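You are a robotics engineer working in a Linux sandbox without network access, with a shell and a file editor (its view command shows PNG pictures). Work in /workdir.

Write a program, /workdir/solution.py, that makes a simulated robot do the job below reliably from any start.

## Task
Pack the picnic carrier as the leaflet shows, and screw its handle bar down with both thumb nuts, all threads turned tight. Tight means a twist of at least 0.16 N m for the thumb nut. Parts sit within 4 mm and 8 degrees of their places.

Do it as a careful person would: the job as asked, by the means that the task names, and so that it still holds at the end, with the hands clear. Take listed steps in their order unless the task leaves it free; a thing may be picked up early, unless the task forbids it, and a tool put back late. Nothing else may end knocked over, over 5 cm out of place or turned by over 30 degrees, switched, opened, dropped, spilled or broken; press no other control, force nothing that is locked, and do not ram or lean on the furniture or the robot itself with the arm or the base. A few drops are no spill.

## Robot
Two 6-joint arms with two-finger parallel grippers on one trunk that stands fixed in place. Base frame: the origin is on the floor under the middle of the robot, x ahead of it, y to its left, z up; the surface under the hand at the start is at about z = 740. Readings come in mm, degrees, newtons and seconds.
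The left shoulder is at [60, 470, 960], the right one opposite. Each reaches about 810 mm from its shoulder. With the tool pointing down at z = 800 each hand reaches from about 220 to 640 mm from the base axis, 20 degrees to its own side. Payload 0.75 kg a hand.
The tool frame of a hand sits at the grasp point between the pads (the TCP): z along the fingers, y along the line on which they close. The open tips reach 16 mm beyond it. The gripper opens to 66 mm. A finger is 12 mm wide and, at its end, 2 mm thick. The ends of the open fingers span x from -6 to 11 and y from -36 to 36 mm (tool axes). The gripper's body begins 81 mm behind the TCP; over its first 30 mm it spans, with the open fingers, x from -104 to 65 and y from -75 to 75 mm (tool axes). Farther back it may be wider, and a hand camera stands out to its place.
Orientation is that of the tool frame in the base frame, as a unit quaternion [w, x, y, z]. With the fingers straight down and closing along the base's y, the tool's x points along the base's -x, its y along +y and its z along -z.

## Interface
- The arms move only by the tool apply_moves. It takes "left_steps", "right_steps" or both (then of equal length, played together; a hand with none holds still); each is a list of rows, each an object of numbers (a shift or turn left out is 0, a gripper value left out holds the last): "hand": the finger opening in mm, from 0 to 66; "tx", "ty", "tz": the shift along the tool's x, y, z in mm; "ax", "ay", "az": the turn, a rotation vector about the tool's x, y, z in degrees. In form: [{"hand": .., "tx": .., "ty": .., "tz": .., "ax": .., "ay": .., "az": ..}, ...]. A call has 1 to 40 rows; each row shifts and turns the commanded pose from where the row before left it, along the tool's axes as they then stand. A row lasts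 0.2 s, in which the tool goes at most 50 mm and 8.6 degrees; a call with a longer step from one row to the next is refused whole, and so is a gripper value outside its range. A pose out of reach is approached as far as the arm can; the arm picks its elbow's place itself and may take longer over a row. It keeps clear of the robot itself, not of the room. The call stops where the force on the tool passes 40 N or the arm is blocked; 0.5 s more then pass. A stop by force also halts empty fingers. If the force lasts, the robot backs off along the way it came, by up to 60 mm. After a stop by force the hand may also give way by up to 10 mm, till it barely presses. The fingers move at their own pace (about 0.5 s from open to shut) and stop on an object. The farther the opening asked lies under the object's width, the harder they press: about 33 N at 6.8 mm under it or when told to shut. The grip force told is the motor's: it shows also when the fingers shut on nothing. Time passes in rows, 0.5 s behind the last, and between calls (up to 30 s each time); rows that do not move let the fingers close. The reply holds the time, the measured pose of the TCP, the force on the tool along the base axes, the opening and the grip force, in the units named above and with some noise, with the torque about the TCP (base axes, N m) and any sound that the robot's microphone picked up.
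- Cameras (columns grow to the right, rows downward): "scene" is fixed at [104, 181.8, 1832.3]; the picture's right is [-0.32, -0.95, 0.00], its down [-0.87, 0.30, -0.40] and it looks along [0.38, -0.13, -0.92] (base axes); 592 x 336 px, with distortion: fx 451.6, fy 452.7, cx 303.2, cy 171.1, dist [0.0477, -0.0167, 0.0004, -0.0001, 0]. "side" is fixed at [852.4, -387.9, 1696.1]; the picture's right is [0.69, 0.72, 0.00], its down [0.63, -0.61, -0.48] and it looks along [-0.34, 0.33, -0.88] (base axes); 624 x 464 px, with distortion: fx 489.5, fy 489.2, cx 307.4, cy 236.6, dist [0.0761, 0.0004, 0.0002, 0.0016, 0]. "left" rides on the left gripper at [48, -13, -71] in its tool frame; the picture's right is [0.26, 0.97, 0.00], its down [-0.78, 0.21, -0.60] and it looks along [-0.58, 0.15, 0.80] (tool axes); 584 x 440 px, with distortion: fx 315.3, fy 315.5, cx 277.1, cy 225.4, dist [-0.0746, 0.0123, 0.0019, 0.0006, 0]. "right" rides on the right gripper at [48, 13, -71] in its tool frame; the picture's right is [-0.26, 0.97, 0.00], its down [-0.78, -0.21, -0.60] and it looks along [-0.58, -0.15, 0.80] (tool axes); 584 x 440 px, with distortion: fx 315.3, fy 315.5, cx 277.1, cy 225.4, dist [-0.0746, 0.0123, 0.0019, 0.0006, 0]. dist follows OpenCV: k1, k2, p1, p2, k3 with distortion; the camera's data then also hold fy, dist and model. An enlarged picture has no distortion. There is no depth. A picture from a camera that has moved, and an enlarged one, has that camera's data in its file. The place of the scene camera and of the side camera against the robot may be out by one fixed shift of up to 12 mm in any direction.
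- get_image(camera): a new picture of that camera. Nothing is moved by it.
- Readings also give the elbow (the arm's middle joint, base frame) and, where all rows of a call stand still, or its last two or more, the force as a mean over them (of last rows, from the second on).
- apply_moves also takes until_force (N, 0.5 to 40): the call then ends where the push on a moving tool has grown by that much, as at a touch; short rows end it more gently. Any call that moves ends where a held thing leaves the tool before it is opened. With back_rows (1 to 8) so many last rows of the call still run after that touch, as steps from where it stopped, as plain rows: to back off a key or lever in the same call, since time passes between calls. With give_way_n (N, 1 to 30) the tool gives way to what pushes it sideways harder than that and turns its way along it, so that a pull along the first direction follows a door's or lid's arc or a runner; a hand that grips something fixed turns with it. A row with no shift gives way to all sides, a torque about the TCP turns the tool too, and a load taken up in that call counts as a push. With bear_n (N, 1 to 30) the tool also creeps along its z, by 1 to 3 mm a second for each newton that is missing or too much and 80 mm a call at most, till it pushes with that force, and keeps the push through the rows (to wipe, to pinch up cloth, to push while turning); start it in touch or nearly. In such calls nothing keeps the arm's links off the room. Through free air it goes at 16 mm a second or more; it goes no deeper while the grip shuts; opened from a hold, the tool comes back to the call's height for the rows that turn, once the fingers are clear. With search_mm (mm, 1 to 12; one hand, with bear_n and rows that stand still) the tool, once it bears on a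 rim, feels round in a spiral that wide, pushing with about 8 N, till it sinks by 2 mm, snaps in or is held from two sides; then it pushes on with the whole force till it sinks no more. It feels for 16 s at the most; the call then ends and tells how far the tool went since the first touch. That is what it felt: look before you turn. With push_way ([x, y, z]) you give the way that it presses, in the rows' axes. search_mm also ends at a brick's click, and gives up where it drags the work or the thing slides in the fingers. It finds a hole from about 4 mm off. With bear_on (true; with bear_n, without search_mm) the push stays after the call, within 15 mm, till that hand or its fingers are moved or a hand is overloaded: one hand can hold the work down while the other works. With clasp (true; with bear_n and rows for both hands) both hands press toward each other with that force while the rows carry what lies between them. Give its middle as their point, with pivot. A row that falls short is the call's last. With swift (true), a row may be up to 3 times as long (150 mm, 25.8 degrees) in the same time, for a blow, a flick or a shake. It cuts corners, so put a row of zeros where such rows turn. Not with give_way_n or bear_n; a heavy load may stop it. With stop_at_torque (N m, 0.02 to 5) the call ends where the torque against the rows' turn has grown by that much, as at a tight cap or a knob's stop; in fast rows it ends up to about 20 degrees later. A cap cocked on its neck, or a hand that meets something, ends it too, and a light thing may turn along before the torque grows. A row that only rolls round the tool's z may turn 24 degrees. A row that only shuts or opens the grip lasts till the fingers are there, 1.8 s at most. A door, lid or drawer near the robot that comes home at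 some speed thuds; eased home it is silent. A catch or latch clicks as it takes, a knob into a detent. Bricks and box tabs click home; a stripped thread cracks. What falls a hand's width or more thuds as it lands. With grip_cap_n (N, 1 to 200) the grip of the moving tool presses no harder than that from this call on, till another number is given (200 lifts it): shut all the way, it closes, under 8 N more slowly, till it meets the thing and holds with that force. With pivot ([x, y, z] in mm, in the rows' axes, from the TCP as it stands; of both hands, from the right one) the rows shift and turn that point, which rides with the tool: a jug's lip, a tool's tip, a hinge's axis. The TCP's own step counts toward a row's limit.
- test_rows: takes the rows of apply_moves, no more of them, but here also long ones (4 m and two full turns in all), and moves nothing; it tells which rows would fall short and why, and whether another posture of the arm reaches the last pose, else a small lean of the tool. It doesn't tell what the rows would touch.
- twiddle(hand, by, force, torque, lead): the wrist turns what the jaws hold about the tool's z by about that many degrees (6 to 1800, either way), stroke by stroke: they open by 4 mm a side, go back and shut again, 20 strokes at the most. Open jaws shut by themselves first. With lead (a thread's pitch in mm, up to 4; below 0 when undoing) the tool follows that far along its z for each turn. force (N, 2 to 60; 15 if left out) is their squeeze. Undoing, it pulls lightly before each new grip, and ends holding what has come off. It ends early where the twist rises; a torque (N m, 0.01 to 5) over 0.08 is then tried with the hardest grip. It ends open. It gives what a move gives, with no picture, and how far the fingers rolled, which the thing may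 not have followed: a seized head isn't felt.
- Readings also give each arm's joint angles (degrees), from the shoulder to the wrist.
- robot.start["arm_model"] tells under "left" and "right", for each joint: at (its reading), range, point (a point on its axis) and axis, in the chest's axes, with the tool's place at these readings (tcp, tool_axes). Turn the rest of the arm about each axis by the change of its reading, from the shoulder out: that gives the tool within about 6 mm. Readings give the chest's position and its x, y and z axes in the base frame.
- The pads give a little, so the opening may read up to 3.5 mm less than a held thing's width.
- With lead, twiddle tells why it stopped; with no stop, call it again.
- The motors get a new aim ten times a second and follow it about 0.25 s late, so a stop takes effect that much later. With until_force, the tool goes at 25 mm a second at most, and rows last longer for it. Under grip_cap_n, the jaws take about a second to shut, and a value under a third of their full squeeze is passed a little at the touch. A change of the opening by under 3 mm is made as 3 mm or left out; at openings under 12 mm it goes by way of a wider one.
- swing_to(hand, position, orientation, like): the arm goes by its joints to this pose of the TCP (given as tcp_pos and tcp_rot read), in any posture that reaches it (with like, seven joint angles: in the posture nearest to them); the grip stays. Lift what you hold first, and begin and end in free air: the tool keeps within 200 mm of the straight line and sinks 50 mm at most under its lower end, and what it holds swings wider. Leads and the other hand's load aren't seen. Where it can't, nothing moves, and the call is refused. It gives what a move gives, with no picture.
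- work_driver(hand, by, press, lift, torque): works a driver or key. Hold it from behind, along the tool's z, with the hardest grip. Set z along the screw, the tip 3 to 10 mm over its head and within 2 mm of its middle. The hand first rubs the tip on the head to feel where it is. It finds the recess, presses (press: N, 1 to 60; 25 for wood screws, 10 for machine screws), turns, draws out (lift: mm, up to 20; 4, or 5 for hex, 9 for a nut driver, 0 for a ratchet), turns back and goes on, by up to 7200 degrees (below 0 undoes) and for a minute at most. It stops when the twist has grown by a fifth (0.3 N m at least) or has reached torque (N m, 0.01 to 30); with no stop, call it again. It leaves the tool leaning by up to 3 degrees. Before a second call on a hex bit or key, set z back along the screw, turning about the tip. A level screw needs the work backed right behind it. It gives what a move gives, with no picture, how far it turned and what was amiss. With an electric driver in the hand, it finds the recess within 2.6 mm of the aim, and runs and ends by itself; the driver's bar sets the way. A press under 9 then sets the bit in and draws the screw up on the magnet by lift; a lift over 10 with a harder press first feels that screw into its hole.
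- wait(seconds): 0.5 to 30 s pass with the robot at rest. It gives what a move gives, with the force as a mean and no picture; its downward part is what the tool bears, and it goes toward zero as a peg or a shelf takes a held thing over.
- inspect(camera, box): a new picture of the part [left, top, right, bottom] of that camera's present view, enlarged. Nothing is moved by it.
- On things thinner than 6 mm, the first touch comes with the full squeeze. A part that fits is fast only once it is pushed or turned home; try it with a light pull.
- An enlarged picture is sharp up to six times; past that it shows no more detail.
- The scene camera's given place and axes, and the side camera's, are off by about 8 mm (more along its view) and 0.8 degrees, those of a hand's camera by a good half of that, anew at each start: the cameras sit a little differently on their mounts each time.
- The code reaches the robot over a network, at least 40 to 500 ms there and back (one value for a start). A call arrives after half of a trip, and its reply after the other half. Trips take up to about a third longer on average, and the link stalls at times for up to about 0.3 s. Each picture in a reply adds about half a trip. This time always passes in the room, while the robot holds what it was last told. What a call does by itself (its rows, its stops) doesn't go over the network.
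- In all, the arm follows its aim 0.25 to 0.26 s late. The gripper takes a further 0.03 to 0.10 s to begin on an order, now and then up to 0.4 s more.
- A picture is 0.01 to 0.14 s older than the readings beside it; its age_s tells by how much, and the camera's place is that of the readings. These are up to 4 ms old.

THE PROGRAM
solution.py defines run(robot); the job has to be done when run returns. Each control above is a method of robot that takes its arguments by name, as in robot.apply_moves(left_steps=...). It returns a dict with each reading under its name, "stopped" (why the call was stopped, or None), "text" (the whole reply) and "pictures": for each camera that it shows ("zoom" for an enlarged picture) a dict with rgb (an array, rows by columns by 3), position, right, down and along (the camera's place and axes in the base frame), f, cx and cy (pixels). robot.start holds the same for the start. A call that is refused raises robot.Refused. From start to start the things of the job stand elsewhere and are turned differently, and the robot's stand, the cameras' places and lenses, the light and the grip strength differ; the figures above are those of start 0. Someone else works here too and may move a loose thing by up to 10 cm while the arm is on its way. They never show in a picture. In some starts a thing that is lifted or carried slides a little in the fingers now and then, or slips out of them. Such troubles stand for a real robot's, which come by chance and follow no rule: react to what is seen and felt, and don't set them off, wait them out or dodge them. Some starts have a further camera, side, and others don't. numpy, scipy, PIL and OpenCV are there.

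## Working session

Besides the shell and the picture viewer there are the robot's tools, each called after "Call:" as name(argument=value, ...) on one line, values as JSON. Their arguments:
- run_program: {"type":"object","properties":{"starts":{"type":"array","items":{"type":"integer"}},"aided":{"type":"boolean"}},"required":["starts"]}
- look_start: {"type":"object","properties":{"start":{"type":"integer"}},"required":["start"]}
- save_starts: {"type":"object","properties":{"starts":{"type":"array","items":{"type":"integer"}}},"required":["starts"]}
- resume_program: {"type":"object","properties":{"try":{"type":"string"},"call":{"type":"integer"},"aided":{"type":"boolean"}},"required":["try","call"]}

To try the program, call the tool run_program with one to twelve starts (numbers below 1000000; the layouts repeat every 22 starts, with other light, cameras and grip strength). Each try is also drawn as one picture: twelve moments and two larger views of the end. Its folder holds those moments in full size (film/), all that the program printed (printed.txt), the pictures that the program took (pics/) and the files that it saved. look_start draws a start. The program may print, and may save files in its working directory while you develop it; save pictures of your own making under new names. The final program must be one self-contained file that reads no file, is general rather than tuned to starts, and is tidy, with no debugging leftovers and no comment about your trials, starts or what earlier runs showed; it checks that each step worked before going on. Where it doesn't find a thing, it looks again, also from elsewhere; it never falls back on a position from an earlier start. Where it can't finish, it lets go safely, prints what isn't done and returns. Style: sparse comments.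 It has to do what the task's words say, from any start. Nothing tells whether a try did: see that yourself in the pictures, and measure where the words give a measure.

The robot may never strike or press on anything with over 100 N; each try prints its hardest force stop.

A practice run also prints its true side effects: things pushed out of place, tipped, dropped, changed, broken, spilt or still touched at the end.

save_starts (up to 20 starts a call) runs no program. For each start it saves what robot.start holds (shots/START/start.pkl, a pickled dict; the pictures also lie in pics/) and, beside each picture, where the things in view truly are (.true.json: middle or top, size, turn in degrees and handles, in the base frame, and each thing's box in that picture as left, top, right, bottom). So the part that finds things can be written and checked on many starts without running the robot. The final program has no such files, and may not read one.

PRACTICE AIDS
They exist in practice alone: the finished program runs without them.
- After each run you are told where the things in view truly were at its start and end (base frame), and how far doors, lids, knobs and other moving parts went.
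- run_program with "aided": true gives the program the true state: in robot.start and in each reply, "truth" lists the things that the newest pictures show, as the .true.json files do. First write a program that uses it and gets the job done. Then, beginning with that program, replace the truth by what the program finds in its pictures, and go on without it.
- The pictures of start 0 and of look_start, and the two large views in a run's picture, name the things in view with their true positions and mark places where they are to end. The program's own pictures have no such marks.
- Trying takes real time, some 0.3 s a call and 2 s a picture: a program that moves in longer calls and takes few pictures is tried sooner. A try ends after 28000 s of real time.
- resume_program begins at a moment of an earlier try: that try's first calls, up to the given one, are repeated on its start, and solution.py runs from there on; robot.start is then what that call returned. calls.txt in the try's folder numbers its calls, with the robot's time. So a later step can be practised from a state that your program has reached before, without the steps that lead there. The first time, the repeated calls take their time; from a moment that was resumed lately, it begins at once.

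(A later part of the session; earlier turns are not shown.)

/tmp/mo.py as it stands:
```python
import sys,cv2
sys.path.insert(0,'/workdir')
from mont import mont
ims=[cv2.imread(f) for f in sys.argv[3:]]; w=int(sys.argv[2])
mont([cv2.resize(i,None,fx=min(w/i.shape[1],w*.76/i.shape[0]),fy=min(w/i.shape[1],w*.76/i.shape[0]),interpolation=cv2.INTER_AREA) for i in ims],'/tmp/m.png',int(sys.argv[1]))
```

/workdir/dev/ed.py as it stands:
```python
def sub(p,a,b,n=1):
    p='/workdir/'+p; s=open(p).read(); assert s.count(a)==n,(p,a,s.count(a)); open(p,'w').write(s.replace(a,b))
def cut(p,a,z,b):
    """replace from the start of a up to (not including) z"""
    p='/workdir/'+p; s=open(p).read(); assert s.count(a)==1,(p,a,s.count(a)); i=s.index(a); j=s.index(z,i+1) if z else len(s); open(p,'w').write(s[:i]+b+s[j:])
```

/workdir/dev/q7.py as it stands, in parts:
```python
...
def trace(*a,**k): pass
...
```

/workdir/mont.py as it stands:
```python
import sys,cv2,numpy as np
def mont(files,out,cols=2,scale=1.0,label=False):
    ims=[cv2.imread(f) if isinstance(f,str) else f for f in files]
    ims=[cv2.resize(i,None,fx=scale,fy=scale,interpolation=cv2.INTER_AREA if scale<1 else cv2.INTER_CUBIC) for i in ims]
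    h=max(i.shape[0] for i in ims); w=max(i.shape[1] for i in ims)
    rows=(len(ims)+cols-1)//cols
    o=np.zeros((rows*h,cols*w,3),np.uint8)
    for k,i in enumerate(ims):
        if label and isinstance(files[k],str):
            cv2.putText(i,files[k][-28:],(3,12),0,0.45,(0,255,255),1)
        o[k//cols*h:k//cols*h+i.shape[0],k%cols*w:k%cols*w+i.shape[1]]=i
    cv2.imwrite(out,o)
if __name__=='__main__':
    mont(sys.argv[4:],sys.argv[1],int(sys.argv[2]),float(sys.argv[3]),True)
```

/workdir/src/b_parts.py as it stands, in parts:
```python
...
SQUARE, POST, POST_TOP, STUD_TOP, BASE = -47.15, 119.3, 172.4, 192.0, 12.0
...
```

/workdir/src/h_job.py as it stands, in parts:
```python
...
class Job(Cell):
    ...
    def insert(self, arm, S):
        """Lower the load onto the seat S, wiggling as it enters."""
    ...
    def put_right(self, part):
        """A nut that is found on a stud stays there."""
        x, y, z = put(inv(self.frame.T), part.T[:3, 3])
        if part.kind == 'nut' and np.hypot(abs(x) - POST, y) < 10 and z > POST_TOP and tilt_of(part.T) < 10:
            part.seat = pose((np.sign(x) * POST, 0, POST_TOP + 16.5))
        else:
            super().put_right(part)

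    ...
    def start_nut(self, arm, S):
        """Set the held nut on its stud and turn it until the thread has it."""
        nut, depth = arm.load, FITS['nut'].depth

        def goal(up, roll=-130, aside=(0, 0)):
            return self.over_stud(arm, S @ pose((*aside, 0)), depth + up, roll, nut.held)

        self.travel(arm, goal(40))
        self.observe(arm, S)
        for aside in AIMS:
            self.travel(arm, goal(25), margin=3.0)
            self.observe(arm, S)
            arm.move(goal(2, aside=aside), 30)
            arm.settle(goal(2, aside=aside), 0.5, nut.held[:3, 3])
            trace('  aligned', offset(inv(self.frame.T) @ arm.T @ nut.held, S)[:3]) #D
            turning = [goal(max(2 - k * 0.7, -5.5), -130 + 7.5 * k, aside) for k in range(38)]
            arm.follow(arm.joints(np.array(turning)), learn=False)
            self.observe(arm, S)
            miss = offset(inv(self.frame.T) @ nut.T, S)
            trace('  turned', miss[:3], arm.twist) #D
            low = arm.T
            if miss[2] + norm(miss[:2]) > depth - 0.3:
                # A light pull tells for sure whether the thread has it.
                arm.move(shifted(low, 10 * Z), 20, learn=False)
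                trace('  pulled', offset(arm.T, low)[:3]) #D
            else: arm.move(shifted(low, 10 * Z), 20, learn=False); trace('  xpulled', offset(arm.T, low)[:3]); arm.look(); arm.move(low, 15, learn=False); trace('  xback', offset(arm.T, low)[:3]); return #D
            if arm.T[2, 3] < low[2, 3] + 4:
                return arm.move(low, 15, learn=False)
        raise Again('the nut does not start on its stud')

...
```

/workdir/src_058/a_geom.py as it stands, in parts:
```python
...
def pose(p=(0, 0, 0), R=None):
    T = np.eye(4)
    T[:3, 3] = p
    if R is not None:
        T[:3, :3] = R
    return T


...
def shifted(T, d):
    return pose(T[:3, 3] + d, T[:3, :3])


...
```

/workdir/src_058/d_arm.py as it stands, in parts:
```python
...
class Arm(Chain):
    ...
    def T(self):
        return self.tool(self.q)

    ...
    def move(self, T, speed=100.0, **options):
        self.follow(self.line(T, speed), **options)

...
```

```bash
cd /workdir; ls runs/062_start172/o08[67]*; ls runs/060_start160/o07[12]*; python3 /tmp/mo.py 2 584 runs/062_start172/o0863*carrier.jpg runs/062_start172/o0871*carrier.jpg runs/060_start160/o0714*carrier.jpg runs/060_start160/o0728*carrier.jpg; sed -n 478,500p runs/062_start172/trace.txt | cut -c1-200
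```

```text
runs/062_start172/o0863_9carrier.jpg
runs/062_start172/o0871_0carrier.jpg
runs/062_start172/o0872_1carrier.jpg
runs/060_start160/o0714_7carrier.jpg
runs/060_start160/o0728_8carrier.jpg
runs/060_start160/o0729_9carrier.jpg
899   carrier 0.49 614 [ 3.6   3.09  0.13 -0.04  0.03  1.72]
899   nut 0.46 [ 0.2   0.35 -0.01]
903   before [ 0.29 -0.49 -0.39]
904   soft 26.20
905   grip [ 0.23 -1.58 -0.25] 25.80 up 0.18
934   twists 0.15 [ 0.    0.22  0.18  0.19  0.14  0.12  0.2   0.15  0.16  0.09  0.1   0.05  0.08  0.07 -0.05  0.04  0.16  0.18  0.24  0.26  0.24  0.28  0.23  0.24  0.21  0.2   0.18  0.27  0.27] 25.80 
===== 939 nut real 1006
939 fetch nut 0.77 0 [348.97  94.35]
943 spot nut 0.42 0.47 [ 0.57  0.03 -0.02 -0.    0.   -0.  ] 1.02
946   near nut 0.47 0.44 129 [ 0.07  0.43  0.17 -0.02 -0.   -0.  ]
949 took nut left tilt 0.00 gap 26.20 [-0.15  0.7   0.53 -0.01  0.09  0.45] q [-15.  27. 128.   3.  24.   1.]
952   held 0.44 140 [-0.68  0.13  0.29  0.09  0.23 -0.  ] gap 26.20
952   carrier 0.58 116 [ 0.02  0.41 -0.5   0.02 -0.14 -0.33]
955   held 0.43 140 [-0.7   0.11  0.23  0.2   0.26 -0.01] gap 26.20
955   carrier 0.61 97 [ 0.07  0.37  0.06 -0.04 -0.02 -0.04]
957   aligned [ 0.12  0.25 10.26]
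959   held 0.42 140 [-0.81  0.1   0.01  0.25  0.08 -0.01] gap 25.80
959   carrier 0.29 457 [0.14 0.03 0.53 0.07 0.12 0.06]
959   turned [0.21 0.56 5.35] 0.12
960   xpulled [-3.07  0.13  2.8 ]
962   xback [-2.7   2.03  0.2 ]
966   carrier 0.30 403 [-0.21  1.89 -0.68  0.03  0.08  0.97]
966 RESULT nut 0.30 0.32 [ -0.04  -0.05   8.67   0.18   0.41 125.16]
```

View /tmp/m.png

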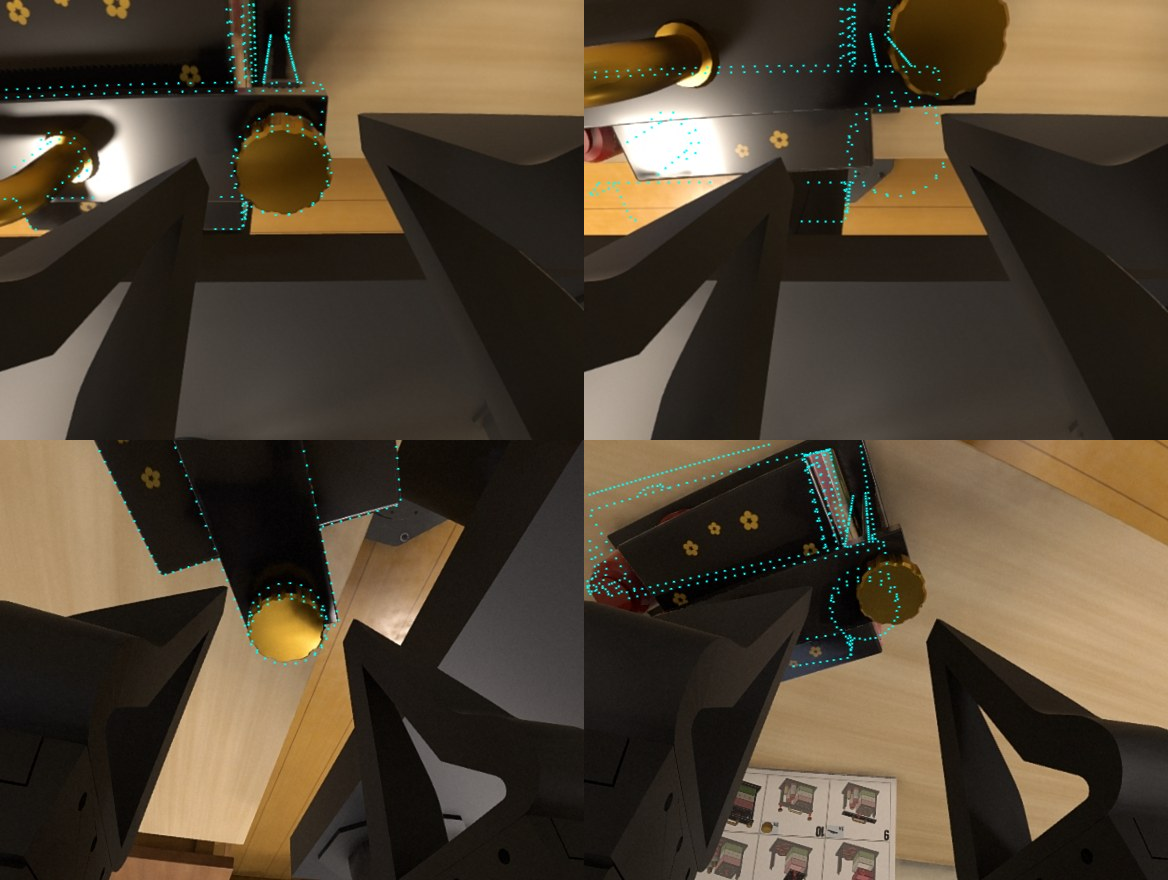

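```bash
cd /workdir; python3 - <<'E'
import sys; sys.path.insert(0,'dev')
from ed import *
cut('src/h_job.py',"            else: arm.move(shifted(low, 10 * Z), 20, learn=False); trace('  xpulled'","            if arm.T[2, 3] < low[2, 3] + 4:","")
sub('src/h_job.py',"if arm.T[2, 3] < low[2, 3] + 4:","if arm.T[2, 3] < low[2, 3] + 5:")
sub('src/h_job.py',"# A light pull tells for sure whether the thread has it.","# In doubt, a light pull tells whether the thread has it.")
sub('src/h_job.py',"part.seat = pose((np.sign(x) * POST, 0, POST_TOP + 16.5))","part.seat = pose((np.sign(x) * POST, 0, POST_TOP + np.clip(z - POST_TOP, 10.5, 16.5)))")
E
grep -n "def start_nut" -A48 src/h_job.py; ./build.sh dev
```

```text
318:    def start_nut(self, arm, S):
319-        """Set the held nut on its stud and turn it until the thread has it."""
320-        nut, depth = arm.load, FITS['nut'].depth
321-
322-        def goal(up, roll=-130, aside=(0, 0)):
323-            return self.over_stud(arm, S @ pose((*aside, 0)), depth + up, roll, nut.held)
324-
325-        self.travel(arm, goal(40))
326-        self.observe(arm, S)
327-        for aside in AIMS:
328-            self.travel(arm, goal(25), margin=3.0)
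329-            self.observe(arm, S)
330-            arm.move(goal(2, aside=aside), 30)
331-            arm.settle(goal(2, aside=aside), 0.5, nut.held[:3, 3])
332-            trace('  aligned', offset(inv(self.frame.T) @ arm.T @ nut.held, S)[:3]) #D
333-            turning = [goal(max(2 - k * 0.7, -5.5), -130 + 7.5 * k, aside) for k in range(38)]
334-            arm.follow(arm.joints(np.array(turning)), learn=False)
335-            self.observe(arm, S)
336-            miss = offset(inv(self.frame.T) @ nut.T, S)
337-            trace('  turned', miss[:3], arm.twist) #D
338-            low = arm.T
339-            if miss[2] + norm(miss[:2]) > depth - 0.3:
340-                # In doubt, a light pull tells whether the thread has it.
341-                arm.move(shifted(low, 10 * Z), 20, learn=False)
342-                trace('  pulled', offset(arm.T, low)[:3]) #D
343-            if arm.T[2, 3] < low[2, 3] + 5:
344-                return arm.move(low, 15, learn=False)
345-        raise Again('the nut does not start on its stud')
346-
347-    def see_nut(self, arm, nut):
348-        """Correct the carrier's pose so that it is exact at this nut."""
349-        view = arm.look()
350-        self.see_carrier(arm, view)
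351-        fit = Fit([(view, nut.shape)], nut.T, np.array([2, 2, 0.7, 0.3, 0.3, 0.1]), None, WIDE)
352-        trace('  nut', fit.score, offset(fit.T, nut.T)[:3]) #D
353-        if fit.score < 0.17:
354-            nut.seat = None
355-            nut.lose()
356-            raise Again('the nut is not on its stud')
357-        self.set_frame(shifted(self.frame.T, offset(fit.T, nut.T)[:3] * [1, 1, 0]))
358-
359-    def tighten(self, nut):
360-        """Run a started nut down, stroke by stroke, and turn it tight."""
361-        S = pose((np.sign(nut.seat[0, 3]) * POST, 0, POST_TOP + 10.5))
362-        centred, deep = (inv(Grip((0, 0, 9.5), 90, 0, 27, pad=(x, 0, 10)).G) for x in (0.5, 2.5))
363-        arm = min(self.arms, key=lambda arm: strain(arm, self.over_stud(arm, S, 5, 0, centred)))
364-        idle, up, home = [], nut.seat[2, 3] - S[2, 3], False
365-        self.travel(arm, self.over_stud(arm, S, up + 25, -140, centred), 44, margin=3.0)
366-        for _ in range(20):
```

Call:
run_program(starts=[156,161,138,173,174,175,176,177,178,179,180,181], aided=true)

```text
start 156: the program ran to its end; ended at 2261 s after 1161 calls; force stops 0; side effects: none; picture: runs/063_start156/film.png
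truly, at the start (base frame, mm): carrier frame middle [558.0, -47.0, 836.0], turned -75.0 degrees; green tier middle [567.0, 411.0, 763.0], turned -151.0 degrees; white tier middle [347.0, 415.0, 763.0], turned -121.0 degrees; pink tier middle [578.0, 245.0, 763.0], turned -117.0 degrees; cross divider middle [339.0, -54.0, 755.0], turned 126.0 degrees; tier lid middle [340.0, 123.0, 754.0], turned 149.0 degrees; sake flask middle [362.0, -381.0, 798.0], turned -117.0 degrees; sake cup middle [554.0, -357.0, 754.0], turned -96.0 degrees; sake flask middle [556.0, -270.0, 798.0], turned 98.0 degrees; sake cup middle [739.0, -293.0, 754.0], turned -169.0 degrees; spice shaker middle [291.0, -349.0, 780.0], turned 46.0 degrees; handle bar middle [440.0, -533.0, 765.0], turned -152.0 degrees; thumb nut middle [359.0, -216.0, 748.0], turned 91.0 degrees; thumb nut middle [410.0, -166.0, 748.0], turned -168.0 degrees
truly, at the end (base frame, mm): carrier frame middle [390.0, -115.0, 836.0], turned -33.0 degrees; green tier middle [351.0, -90.0, 778.0], turned 57.0 degrees; white tier middle [351.0, -90.0, 820.0], turned 57.0 degrees; pink tier middle [351.0, -90.0, 862.0], turned 147.0 degrees; cross divider middle [350.0, -90.0, 778.0], turned 57.0 degrees; tier lid middle [350.0, -89.0, 895.0], turned 57.0 degrees; sake flask middle [412.0, -168.0, 812.0], turned -90.0 degrees; sake cup middle [448.0, -114.0, 864.0], turned -53.0 degrees; sake flask middle [448.0, -113.0, 812.0], turned 104.0 degrees; sake cup middle [412.0, -168.0, 864.0], turned -49.0 degrees; spice shaker middle [466.0, -164.0, 794.0], turned 170.0 degrees; handle bar middle [391.0, -115.0, 938.0], turned 147.0 degrees; thumb nut middle [290.0, -50.0, 931.0], turned -174.0 degrees; thumb nut middle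 [490.0, -179.0, 931.0], turned 47.0 degrees
Starting the step over: the nut slipped from the hand.
Starting the step over: the shaker has slid too far in the fingers.
Starting the step over: the shaker slipped from the hand.
Starting the step over: the flask slipped from the hand.
Starting the step over: the nut slipped from the hand.
FINISHED real 1534
RSS 337 calls 1162 time 2261.1
END []

start 161: the program ran to its end; ended at 2165 s after 1025 calls; force stops 0; side effects: none; picture: runs/063_start161/film.png
truly, at the start (base frame, mm): carrier frame middle [516.0, 6.0, 836.0], turned -25.0 degrees; green tier middle [638.0, 462.0, 763.0], turned -98.0 degrees; white tier middle [463.0, 460.0, 763.0], turned -122.0 degrees; pink tier middle [630.0, 238.0, 763.0], turned -61.0 degrees; cross divider middle [412.0, -224.0, 755.0], turned -87.0 degrees; tier lid middle [393.0, 217.0, 754.0], turned -151.0 degrees; sake flask middle [322.0, -213.0, 798.0], turned 2.0 degrees; sake cup middle [563.0, -153.0, 754.0], turned 97.0 degrees; sake flask middle [631.0, -284.0, 798.0], turned 50.0 degrees; sake cup middle [479.0, -333.0, 754.0], turned -173.0 degrees; spice shaker middle [678.0, -142.0, 780.0], turned -116.0 degrees; handle bar middle [579.0, -480.0, 765.0], turned 150.0 degrees; thumb nut middle [508.0, -263.0, 748.0], turned -126.0 degrees; thumb nut middle [334.0, -66.0, 748.0], turned -108.0 degrees
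truly, at the end (base frame, mm): carrier frame middle [352.0, 20.0, 836.0], turned -90.0 degrees; green tier middle [353.0, 66.0, 778.0], turned 0.0 degrees; white tier middle [353.0, 67.0, 820.0], turned -90.0 degrees; pink tier middle [353.0, 67.0, 862.0], turned 0.0 degrees; cross divider middle [353.0, 68.0, 778.0], turned -180.0 degrees; tier lid middle [353.0, 68.0, 895.0], turned 0.0 degrees; sake flask middle [385.0, -27.0, 812.0], turned 76.0 degrees; sake cup middle [384.0, -27.0, 864.0], turned -174.0 degrees; sake flask middle [319.0, -26.0, 812.0], turned -10.0 degrees; sake cup middle [319.0, -26.0, 864.0], turned -84.0 degrees; spice shaker middle [352.0, -72.0, 794.0], turned -102.0 degrees; handle bar middle [351.0, 19.0, 938.0], turned -91.0 degrees; thumb nut middle [352.0, -99.0, 931.0], turned -23.0 degrees; thumb nut middle [353.0, 139.0, 931.0], turned -19.0 degrees
Starting the step over: the nut slipped from the hand.
Starting the step over: the nut slipped from the hand.
Starting the step over: the bar slipped from the hand.
FINISHED real 1483
RSS 338 calls 1026 time 2164.4
END []

start 138: the program ran to its end; ended at 1487 s after 929 calls; force stops 0; side effects: none; picture: runs/063_start138/film.png
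truly, at the start (base frame, mm): carrier frame middle [478.0, 117.0, 836.0], turned -5.0 degrees; green tier middle [529.0, 479.0, 763.0], turned -43.0 degrees; white tier middle [354.0, 501.0, 763.0], turned 160.0 degrees; pink tier middle [518.0, 304.0, 763.0], turned 172.0 degrees; cross divider middle [321.0, -155.0, 755.0], turned 12.0 degrees; tier lid middle [325.0, 284.0, 754.0], turned -178.0 degrees; sake flask middle [323.0, -274.0, 798.0], turned 48.0 degrees; sake cup middle [419.0, -14.0, 754.0], turned -155.0 degrees; sake flask middle [554.0, -142.0, 798.0], turned 115.0 degrees; sake cup middle [674.0, -248.0, 754.0], turned 140.0 degrees; spice shaker middle [429.0, -129.0, 780.0], turned -116.0 degrees; handle bar middle [413.0, -363.0, 765.0], turned 178.0 degrees; thumb nut middle [500.0, -14.0, 748.0], turned 145.0 degrees; thumb nut middle [603.0, -51.0, 748.0], turned 161.0 degrees
truly, at the end (base frame, mm): carrier frame middle [382.0, -1.0, 836.0], turned -63.0 degrees; green tier middle [361.0, 41.0, 778.0], turned -63.0 degrees; white tier middle [361.0, 41.0, 820.0], turned 117.0 degrees; pink tier middle [361.0, 41.0, 862.0], turned 27.0 degrees; cross divider middle [362.0, 41.0, 778.0], turned -154.0 degrees; tier lid middle [361.0, 40.0, 895.0], turned -153.0 degrees; sake flask middle [375.0, -57.0, 812.0], turned 30.0 degrees; sake cup middle [376.0, -57.0, 864.0], turned -156.0 degrees; sake flask middle [432.0, -28.0, 812.0], turned -69.0 degrees; sake cup middle [433.0, -28.0, 864.0], turned -102.0 degrees; spice shaker middle [424.0, -82.0, 794.0], turned 151.0 degrees; handle bar middle [382.0, -2.0, 938.0], turned 117.0 degrees; thumb nut middle [436.0, -107.0, 931.0], turned -63.0 degrees; thumb nut middle [328.0, 105.0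, 931.0], turned 177.0 degrees
Starting the step over: the frame slipped from the hand.
FINISHED real 1177
RSS 339 calls 930 time 1487.0
END []

start 173: the program ran to its end; ended at 1509 s after 908 calls; force stops 0; side effects: none; picture: runs/063_start173/film.png
truly, at the start (base frame, mm): carrier frame middle [490.0, -32.0, 836.0], turned -87.0 degrees; green tier middle [689.0, 368.0, 763.0], turned -21.0 degrees; white tier middle [440.0, 441.0, 763.0], turned 16.0 degrees; pink tier middle [490.0, 209.0, 763.0], turned -90.0 degrees; cross divider middle [386.0, -302.0, 755.0], turned -107.0 degrees; tier lid middle [304.0, 121.0, 754.0], turned -173.0 degrees; sake flask middle [338.0, -106.0, 798.0], turned 105.0 degrees; sake cup middle [300.0, -3.0, 754.0], turned 155.0 degrees; sake flask middle [631.0, -332.0, 798.0], turned 88.0 degrees; sake cup middle [533.0, -232.0, 754.0], turned 127.0 degrees; spice shaker middle [378.0, -469.0, 780.0], turned -166.0 degrees; handle bar middle [593.0, -496.0, 765.0], turned -4.0 degrees; thumb nut middle [648.0, -128.0, 748.0], turned 12.0 degrees; thumb nut middle [655.0, -426.0, 748.0], turned -134.0 degrees
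truly, at the end (base frame, mm): carrier frame middle [377.0, -106.0, 836.0], turned -17.0 degrees; green tier middle [333.0, -93.0, 778.0], turned -107.0 degrees; white tier middle [333.0, -92.0, 820.0], turned 163.0 degrees; pink tier middle [332.0, -93.0, 862.0], turned 163.0 degrees; cross divider middle [334.0, -93.0, 778.0], turned 163.0 degrees; tier lid middle [333.0, -92.0, 895.0], turned -107.0 degrees; sake flask middle [433.0, -88.0, 812.0], turned -47.0 degrees; sake cup middle [412.0, -151.0, 864.0], turned 44.0 degrees; sake flask middle [413.0, -152.0, 812.0], turned 25.0 degrees; sake cup middle [431.0, -89.0, 864.0], turned 49.0 degrees; spice shaker middle [464.0, -133.0, 794.0], turned 148.0 degrees; handle bar middle [378.0, -107.0, 938.0], turned -17.0 degrees; thumb nut middle [263.0, -72.0, 931.0], turned 180.0 degrees; thumb nut middle [491.0, -140.0, 931.0], turned 47.0 degrees
FINISHED real 1190
RSS 332 calls 909 time 1508.9
END []

start 174: the program ran to its end; ended at 1432 s after 845 calls; force stops 0; side effects: none; picture: runs/063_start174/film.png
truly, at the start (base frame, mm): carrier frame middle [477.0, 70.0, 836.0], turned -90.0 degrees; green tier middle [683.0, 326.0, 763.0], turned -131.0 degrees; white tier middle [447.0, 483.0, 763.0], turned 43.0 degrees; pink tier middle [515.0, 307.0, 763.0], turned 89.0 degrees; cross divider middle [332.0, -197.0, 755.0], turned 135.0 degrees; tier lid middle [363.0, 305.0, 754.0], turned -15.0 degrees; sake flask middle [608.0, 138.0, 798.0], turned 143.0 degrees; sake cup middle [623.0, -5.0, 754.0], turned -8.0 degrees; sake flask middle [472.0, -292.0, 798.0], turned -5.0 degrees; sake cup middle [370.0, -368.0, 754.0], turned 127.0 degrees; spice shaker middle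 [519.0, -369.0, 780.0], turned -176.0 degrees; handle bar middle [619.0, -181.0, 765.0], turned 105.0 degrees; thumb nut middle [482.0, -114.0, 748.0], turned -173.0 degrees; thumb nut middle [435.0, -205.0, 748.0], turned -31.0 degrees
truly, at the end (base frame, mm): carrier frame middle [349.0, 1.0, 836.0], turned -90.0 degrees; green tier middle [349.0, 48.0, 778.0], turned -90.0 degrees; white tier middle [350.0, 48.0, 820.0], turned 0.0 degrees; pink tier middle [349.0, 48.0, 862.0], turned 0.0 degrees; cross divider middle [350.0, 48.0, 778.0], turned 90.0 degrees; tier lid middle [348.0, 49.0, 895.0], turned -91.0 degrees; sake flask middle [316.0, -45.0, 812.0], turned -141.0 degrees; sake cup middle [316.0, -45.0, 864.0], turned 36.0 degrees; sake flask middle [381.0, -47.0, 812.0], turned 172.0 degrees; sake cup middle [382.0, -45.0, 864.0], turned -69.0 degrees; spice shaker middle [349.0, -89.0, 794.0], turned 93.0 degrees; handle bar middle [349.0, 0.0, 938.0], turned 90.0 degrees; thumb nut middle [349.0, -118.0, 931.0], turned -57.0 degrees; thumb nut middle [349.0, 120.0, 931.0], turned -20.0 degrees
FINISHED real 1112
RSS 343 calls 846 time 1431.5
END []

start 175: the program ran to its end; ended at 1662 s after 971 calls; force stops 0; side effects: none; picture: runs/063_start175/film.png
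truly, at the start (base frame, mm): carrier frame middle [477.0, 70.0, 836.0], turned -90.0 degrees; green tier middle [573.0, 510.0, 763.0], turned -171.0 degrees; white tier middle [349.0, 496.0, 763.0], turned 147.0 degrees; pink tier middle [571.0, 333.0, 763.0], turned -71.0 degrees; cross divider middle [372.0, -134.0, 755.0], turned -93.0 degrees; tier lid middle [344.0, 305.0, 754.0], turned -105.0 degrees; sake flask middle [609.0, 51.0, 798.0], turned -49.0 degrees; sake cup middle [274.0, -115.0, 754.0], turned 136.0 degrees; sake flask middle [335.0, -18.0, 798.0], turned -31.0 degrees; sake cup middle [440.0, -285.0, 754.0], turned -164.0 degrees; spice shaker middle [738.0, -190.0, 780.0], turned 116.0 degrees; handle bar middle [659.0, -379.0, 765.0], turned -13.0 degrees; thumb nut middle [485.0, -378.0, 748.0], turned -166.0 degrees; thumb nut middle [616.0, -102.0, 748.0], turned -92.0 degrees
truly, at the end (base frame, mm): carrier frame middle [334.0, 62.0, 836.0], turned -90.0 degrees; green tier middle [335.0, 109.0, 778.0], turned 180.0 degrees; white tier middle [335.0, 109.0, 820.0], turned 180.0 degrees; pink tier middle [334.0, 109.0, 862.0], turned -90.0 degrees; cross divider middle [334.0, 110.0, 778.0], turned -90.0 degrees; tier lid middle [334.0, 109.0, 895.0], turned 180.0 degrees; sake flask middle [367.0, 15.0, 812.0], turned 148.0 degrees; sake cup middle [367.0, 14.0, 864.0], turned 150.0 degrees; sake flask middle [301.0, 15.0, 812.0], turned 176.0 degrees; sake cup middle [301.0, 17.0, 864.0], turned -74.0 degrees; spice shaker middle [334.0, -28.0, 794.0], turned -159.0 degrees; handle bar middle [334.0, 63.0, 938.0], turned 90.0 degrees; thumb nut middle [334.0, -57.0, 931.0], turned -44.0 degrees; thumb nut middle [334.0,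 181.0, 931.0], turned -169.0 degrees
Starting the step over: the lid slipped from the hand.
Starting the step over: the bar slipped from the hand.
FINISHED real 1258
RSS 349 calls 972 time 1662.3
END []

start 176: the program ran to its end; ended at 1757 s after 848 calls; force stops 0; side effects: none; picture: runs/063_start176/film.png
truly, at the start (base frame, mm): carrier frame middle [502.0, 53.0, 836.0], turned -94.0 degrees; green tier middle [604.0, 469.0, 763.0], turned -87.0 degrees; white tier middle [441.0, 424.0, 763.0], turned 6.0 degrees; pink tier middle [591.0, 286.0, 763.0], turned 99.0 degrees; cross divider middle [347.0, -39.0, 755.0], turned -85.0 degrees; tier lid middle [442.0, 265.0, 754.0], turned -86.0 degrees; sake flask middle [632.0, -129.0, 798.0], turned -117.0 degrees; sake cup middle [663.0, -335.0, 754.0], turned 130.0 degrees; sake flask middle [658.0, -40.0, 798.0], turned 7.0 degrees; sake cup middle [360.0, -164.0, 754.0], turned 135.0 degrees; spice shaker middle [493.0, -141.0, 780.0], turned 19.0 degrees; handle bar middle [443.0, -394.0, 765.0], turned 28.0 degrees; thumb nut middle [288.0, -178.0, 748.0], turned -65.0 degrees; thumb nut middle [508.0, -239.0, 748.0], turned 47.0 degrees
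truly, at the end (base frame, mm): carrier frame middle [355.0, 2.0, 836.0], turned -91.0 degrees; green tier middle [356.0, 49.0, 778.0], turned -1.0 degrees; white tier middle [356.0, 49.0, 820.0], turned 89.0 degrees; pink tier middle [356.0, 48.0, 862.0], turned 89.0 degrees; cross divider middle [355.0, 50.0, 778.0], turned 89.0 degrees; tier lid middle [355.0, 49.0, 895.0], turned -91.0 degrees; sake flask middle [322.0, -45.0, 812.0], turned 2.0 degrees; sake cup middle [321.0, -45.0, 864.0], turned -171.0 degrees; sake flask middle [388.0, -46.0, 812.0], turned -132.0 degrees; sake cup middle [387.0, -47.0, 864.0], turned 29.0 degrees; spice shaker middle [354.0, -89.0, 794.0], turned -87.0 degrees; handle bar middle [354.0, 1.0, 938.0], turned 89.0 degrees; thumb nut middle [357.0, 121.0, 931.0], turned -99.0 degrees; thumb nut middle [353.0, -117.0, 931.0], turned -162.0 degrees
FINISHED real 1190
RSS 355 calls 849 time 1756.8
END []

start 177: the program ran to its end; ended at 1554 s after 887 calls; force stops 0; side effects: none; picture: runs/063_start177/film.png
truly, at the start (base frame, mm): carrier frame middle [431.0, 146.0, 836.0], turned 66.0 degrees; green tier middle [593.0, 617.0, 763.0], turned 42.0 degrees; white tier middle [335.0, 600.0, 763.0], turned -166.0 degrees; pink tier middle [599.0, 419.0, 763.0], turned -171.0 degrees; cross divider middle [330.0, -94.0, 755.0], turned 73.0 degrees; tier lid middle [431.0, 409.0, 754.0], turned -129.0 degrees; sake flask middle [624.0, 310.0, 798.0], turned 82.0 degrees; sake cup middle [595.0, 47.0, 754.0], turned -57.0 degrees; sake flask middle [503.0, -111.0, 798.0], turned 5.0 degrees; sake cup middle [607.0, 130.0, 754.0], turned -119.0 degrees; spice shaker middle [393.0, -350.0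, 780.0], turned 159.0 degrees; handle bar middle [550.0, -233.0, 765.0], turned -4.0 degrees; thumb nut middle [517.0, -373.0, 748.0], turned -61.0 degrees; thumb nut middle [364.0, -216.0, 748.0], turned -22.0 degrees
truly, at the end (base frame, mm): carrier frame middle [338.0, 3.0, 836.0], turned 90.0 degrees; green tier middle [339.0, -45.0, 778.0], turned -90.0 degrees; white tier middle [338.0, -45.0, 820.0], turned -90.0 degrees; pink tier middle [338.0, -44.0, 862.0], turned 90.0 degrees; cross divider middle [338.0, -44.0, 778.0], turned -90.0 degrees; tier lid middle [338.0, -43.0, 895.0], turned -90.0 degrees; sake flask middle [371.0, 51.0, 812.0], turned 173.0 degrees; sake cup middle [371.0, 52.0, 864.0], turned 109.0 degrees; sake flask middle [305.0, 50.0, 812.0], turned 64.0 degrees; sake cup middle [305.0, 50.0, 864.0], turned -164.0 degrees; spice shaker middle [338.0, 95.0, 794.0], turned -154.0 degrees; handle bar middle [339.0, 2.0, 938.0], turned 90.0 degrees; thumb nut middle [338.0, 122.0, 931.0], turned 75.0 degrees; thumb nut middle [338.0, -116.0, 931.0], turned -173.0 degrees
FINISHED real 1114
RSS 343 calls 888 time 1553.6
END []

start 178: the program ran to its end; ended at 1553 s after 878 calls; force stops 0; side effects: none; picture: runs/063_start178/film.png
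truly, at the start (base frame, mm): carrier frame middle [558.0, -47.0, 836.0], turned -75.0 degrees; green tier middle [567.0, 411.0, 763.0], turned -151.0 degrees; white tier middle [347.0, 415.0, 763.0], turned -121.0 degrees; pink tier middle [578.0, 245.0, 763.0], turned -117.0 degrees; cross divider middle [339.0, -55.0, 755.0], turned 126.0 degrees; tier lid middle [340.0, 123.0, 754.0], turned 149.0 degrees; sake flask middle [362.0, -381.0, 798.0], turned -117.0 degrees; sake cup middle [553.0, -357.0, 754.0], turned -96.0 degrees; sake flask middle [556.0, -270.0, 798.0], turned 98.0 degrees; sake cup middle [739.0, -293.0, 754.0], turned -169.0 degrees; spice shaker middle [291.0, -349.0, 780.0], turned 46.0 degrees; handle bar middle [440.0, -533.0, 765.0], turned -152.0 degrees; thumb nut middle [359.0, -216.0, 748.0], turned 91.0 degrees; thumb nut middle [410.0, -166.0, 748.0], turned -168.0 degrees
truly, at the end (base frame, mm): carrier frame middle [351.0, -108.0, 836.0], turned -76.0 degrees; green tier middle [339.0, -62.0, 778.0], turned 104.0 degrees; white tier middle [340.0, -63.0, 820.0], turned 104.0 degrees; pink tier middle [339.0, -62.0, 862.0], turned -166.0 degrees; cross divider middle [340.0, -63.0, 778.0], turned 14.0 degrees; tier lid middle [338.0, -62.0, 895.0], turned 104.0 degrees; sake flask middle [331.0, -162.0, 812.0], turned -118.0 degrees; sake cup middle [394.0, -147.0, 864.0], turned -96.0 degrees; sake flask middle [394.0, -146.0, 812.0], turned 83.0 degrees; sake cup middle [331.0, -163.0, 864.0], turned -167.0 degrees; spice shaker middle [374.0, -196.0, 794.0], turned -74.0 degrees; handle bar middle [351.0, -109.0, 938.0], turned -76.0 degrees; thumb nut middle [380.0, -223.0, 931.0], turned -160.0 degrees; thumb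 nut middle [322.0, 7.0, 931.0], turned -80.0 degrees
Starting the step over: the nut is no longer under the hand.
Starting the step over: the nut stands elsewhere.
Starting the step over: the lid has slid too far in the fingers.
FINISHED real 1105
RSS 342 calls 879 time 1553.0
END []

start 179: the program ran to its end; ended at 1424 s after 839 calls; force stops 0; side effects: none; picture: runs/063_start179/film.png
truly, at the start (base frame, mm): carrier frame middle [499.0, 38.0, 836.0], turned 146.0 degrees; green tier middle [624.0, 478.0, 763.0], turned -38.0 degrees; white tier middle [428.0, 435.0, 763.0], turned -133.0 degrees; pink tier middle [557.0, 278.0, 763.0], turned -95.0 degrees; cross divider middle [549.0, -266.0, 755.0], turned 99.0 degrees; tier lid middle [372.0, 271.0, 754.0], turned -172.0 degrees; sake flask middle [322.0, -172.0, 798.0], turned 1.0 degrees; sake cup middle [372.0, -297.0, 754.0], turned 139.0 degrees; sake flask middle [388.0, -205.0, 798.0], turned 78.0 degrees; sake cup middle [455.0, -372.0, 754.0], turned -2.0 degrees; spice shaker middle [604.0, -400.0, 780.0], turned 96.0 degrees; handle bar middle [700.0, -341.0, 765.0], turned 70.0 degrees; thumb nut middle [637.0, -131.0, 748.0], turned -117.0 degrees; thumb nut middle [518.0, -130.0, 748.0], turned 90.0 degrees
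truly, at the end (base frame, mm): carrier frame middle [394.0, 16.0, 836.0], turned -105.0 degrees; green tier middle [407.0, 61.0, 778.0], turned -15.0 degrees; white tier middle [407.0, 61.0, 820.0], turned 165.0 degrees; pink tier middle [407.0, 61.0, 862.0], turned 165.0 degrees; cross divider middle [406.0, 60.0, 778.0], turned 165.0 degrees; tier lid middle [407.0, 61.0, 895.0], turned 165.0 degrees; sake flask middle [351.0, -21.0, 812.0], turned -41.0 degrees; sake cup middle [350.0, -21.0, 864.0], turned 75.0 degrees; sake flask middle [413.0, -39.0, 812.0], turned 33.0 degrees; sake cup middle [414.0, -38.0, 864.0], turned -7.0 degrees; spice shaker middle [371.0, -71.0, 794.0], turned -9.0 degrees; handle bar middle [393.0, 15.0, 938.0], turned 75.0 degrees; thumb nut middle [425.0, 131.0, 931.0], turned 15.0 degrees; thumb nut middle [363.0, -99.0, 931.0], turned 81.0 degrees
FINISHED real 1090
RSS 341 calls 840 time 1423.7
END []

start 180: the program ran to its end; ended at 1434 s after 834 calls; force stops 0; side effects: none; picture: runs/063_start180/film.png
truly, at the start (base frame, mm): carrier frame middle [394.0, -10.0, 836.0], turned 178.0 degrees; green tier middle [578.0, 336.0, 763.0], turned 119.0 degrees; white tier middle [361.0, 351.0, 763.0], turned 35.0 degrees; pink tier middle [531.0, 172.0, 763.0], turned 93.0 degrees; cross divider middle [314.0, -342.0, 755.0], turned 9.0 degrees; tier lid middle [331.0, 170.0, 754.0], turned 143.0 degrees; sake flask middle [561.0, -200.0, 798.0], turned -141.0 degrees; sake cup middle [588.0, -22.0, 754.0], turned 172.0 degrees; sake flask middle [325.0, -183.0, 798.0], turned 71.0 degrees; sake cup middle [440.0, -249.0, 754.0], turned -87.0 degrees; spice shaker middle [407.0, -350.0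, 780.0], turned 17.0 degrees; handle bar middle [496.0, -519.0, 765.0], turned -52.0 degrees; thumb nut middle [419.0, -157.0, 748.0], turned -6.0 degrees; thumb nut middle [242.0, -136.0, 748.0], turned -60.0 degrees; leaflet middle [745.0, -60.0, 873.0], turned -92.0 degrees
truly, at the end (base frame, mm): carrier frame middle [358.0, -49.0, 836.0], turned 149.0 degrees; green tier middle [399.0, -74.0, 778.0], turned 59.0 degrees; white tier middle [399.0, -73.0, 820.0], turned -121.0 degrees; pink tier middle [399.0, -74.0, 862.0], turned 59.0 degrees; cross divider middle [399.0, -73.0, 778.0], turned 149.0 degrees; tier lid middle [399.0, -74.0, 895.0], turned -121.0 degrees; sake flask middle [335.0, 3.0, 812.0], turned -112.0 degrees; sake cup middle [336.0, 3.0, 864.0], turned 78.0 degrees; sake flask middle [301.0, -54.0, 812.0], turned 116.0 degrees; sake cup middle [302.0, -53.0, 864.0], turned -30.0 degrees; spice shaker middle [281.0, -2.0, 794.0], turned 152.0 degrees; handle bar middle [359.0, -48.0, 938.0], turned 149.0 degrees; thumb nut middle [256.0, 12.0, 931.0], turned 129.0 degrees; thumb nut middle [460.0, -110.0, 931.0], turned -36.0 degrees
FINISHED real 1157
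RSS 340 calls 835 time 1434.3
END []

start 181: the program ran to its end; ended at 1679 s after 990 calls; force stops 0; side effects: none; picture: runs/063_start181/film.png
truly, at the start (base frame, mm): carrier frame middle [463.0, 0.0, 836.0], turned 104.0 degrees; green tier middle [680.0, 508.0, 763.0], turned -36.0 degrees; white tier middle [358.0, 448.0, 763.0], turned 28.0 degrees; pink tier middle [664.0, 265.0, 763.0], turned -120.0 degrees; cross divider middle [308.0, -252.0, 755.0], turned -3.0 degrees; tier lid middle [351.0, 265.0, 754.0], turned 148.0 degrees; sake flask middle [480.0, -191.0, 798.0], turned -116.0 degrees; sake cup middle [637.0, -122.0, 754.0], turned -180.0 degrees; sake flask middle [529.0, -286.0, 798.0], turned 6.0 degrees; sake cup middle [291.0, -39.0, 754.0], turned 113.0 degrees; spice shaker middle [397.0, -193.0, 780.0], turned 43.0 degrees; handle bar middle [550.0, -394.0, 765.0], turned 7.0 degrees; thumb nut middle [421.0, -319.0, 748.0], turned 103.0 degrees; thumb nut middle [593.0, -188.0, 748.0], turned 105.0 degrees
truly, at the end (base frame, mm): carrier frame middle [362.0, -1.0, 836.0], turned -75.0 degrees; green tier middle [350.0, 45.0, 778.0], turned 15.0 degrees; white tier middle [350.0, 45.0, 820.0], turned 15.0 degrees; pink tier middle [351.0, 44.0, 862.0], turned -75.0 degrees; cross divider middle [351.0, 44.0, 778.0], turned -165.0 degrees; tier lid middle [351.0, 44.0, 895.0], turned 105.0 degrees; sake flask middle [342.0, -54.0, 812.0], turned -131.0 degrees; sake cup middle [405.0, -38.0, 864.0], turned 76.0 degrees; sake flask middle [406.0, -39.0, 812.0], turned -175.0 degrees; sake cup middle [342.0, -54.0, 864.0], turned 75.0 degrees; spice shaker middle [385.0, -89.0, 794.0],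 turned -64.0 degrees; handle bar middle [362.0, -2.0, 938.0], turned 105.0 degrees; thumb nut middle [392.0, -116.0, 931.0], turned 95.0 degrees; thumb nut middle [331.0, 114.0, 931.0], turned 32.0 degrees
Starting the step over: the nut slipped from the hand.
Starting the step over: the pink tier slipped from the hand.
FINISHED real 1312
RSS 347 calls 991 time 1678.7
END []
```

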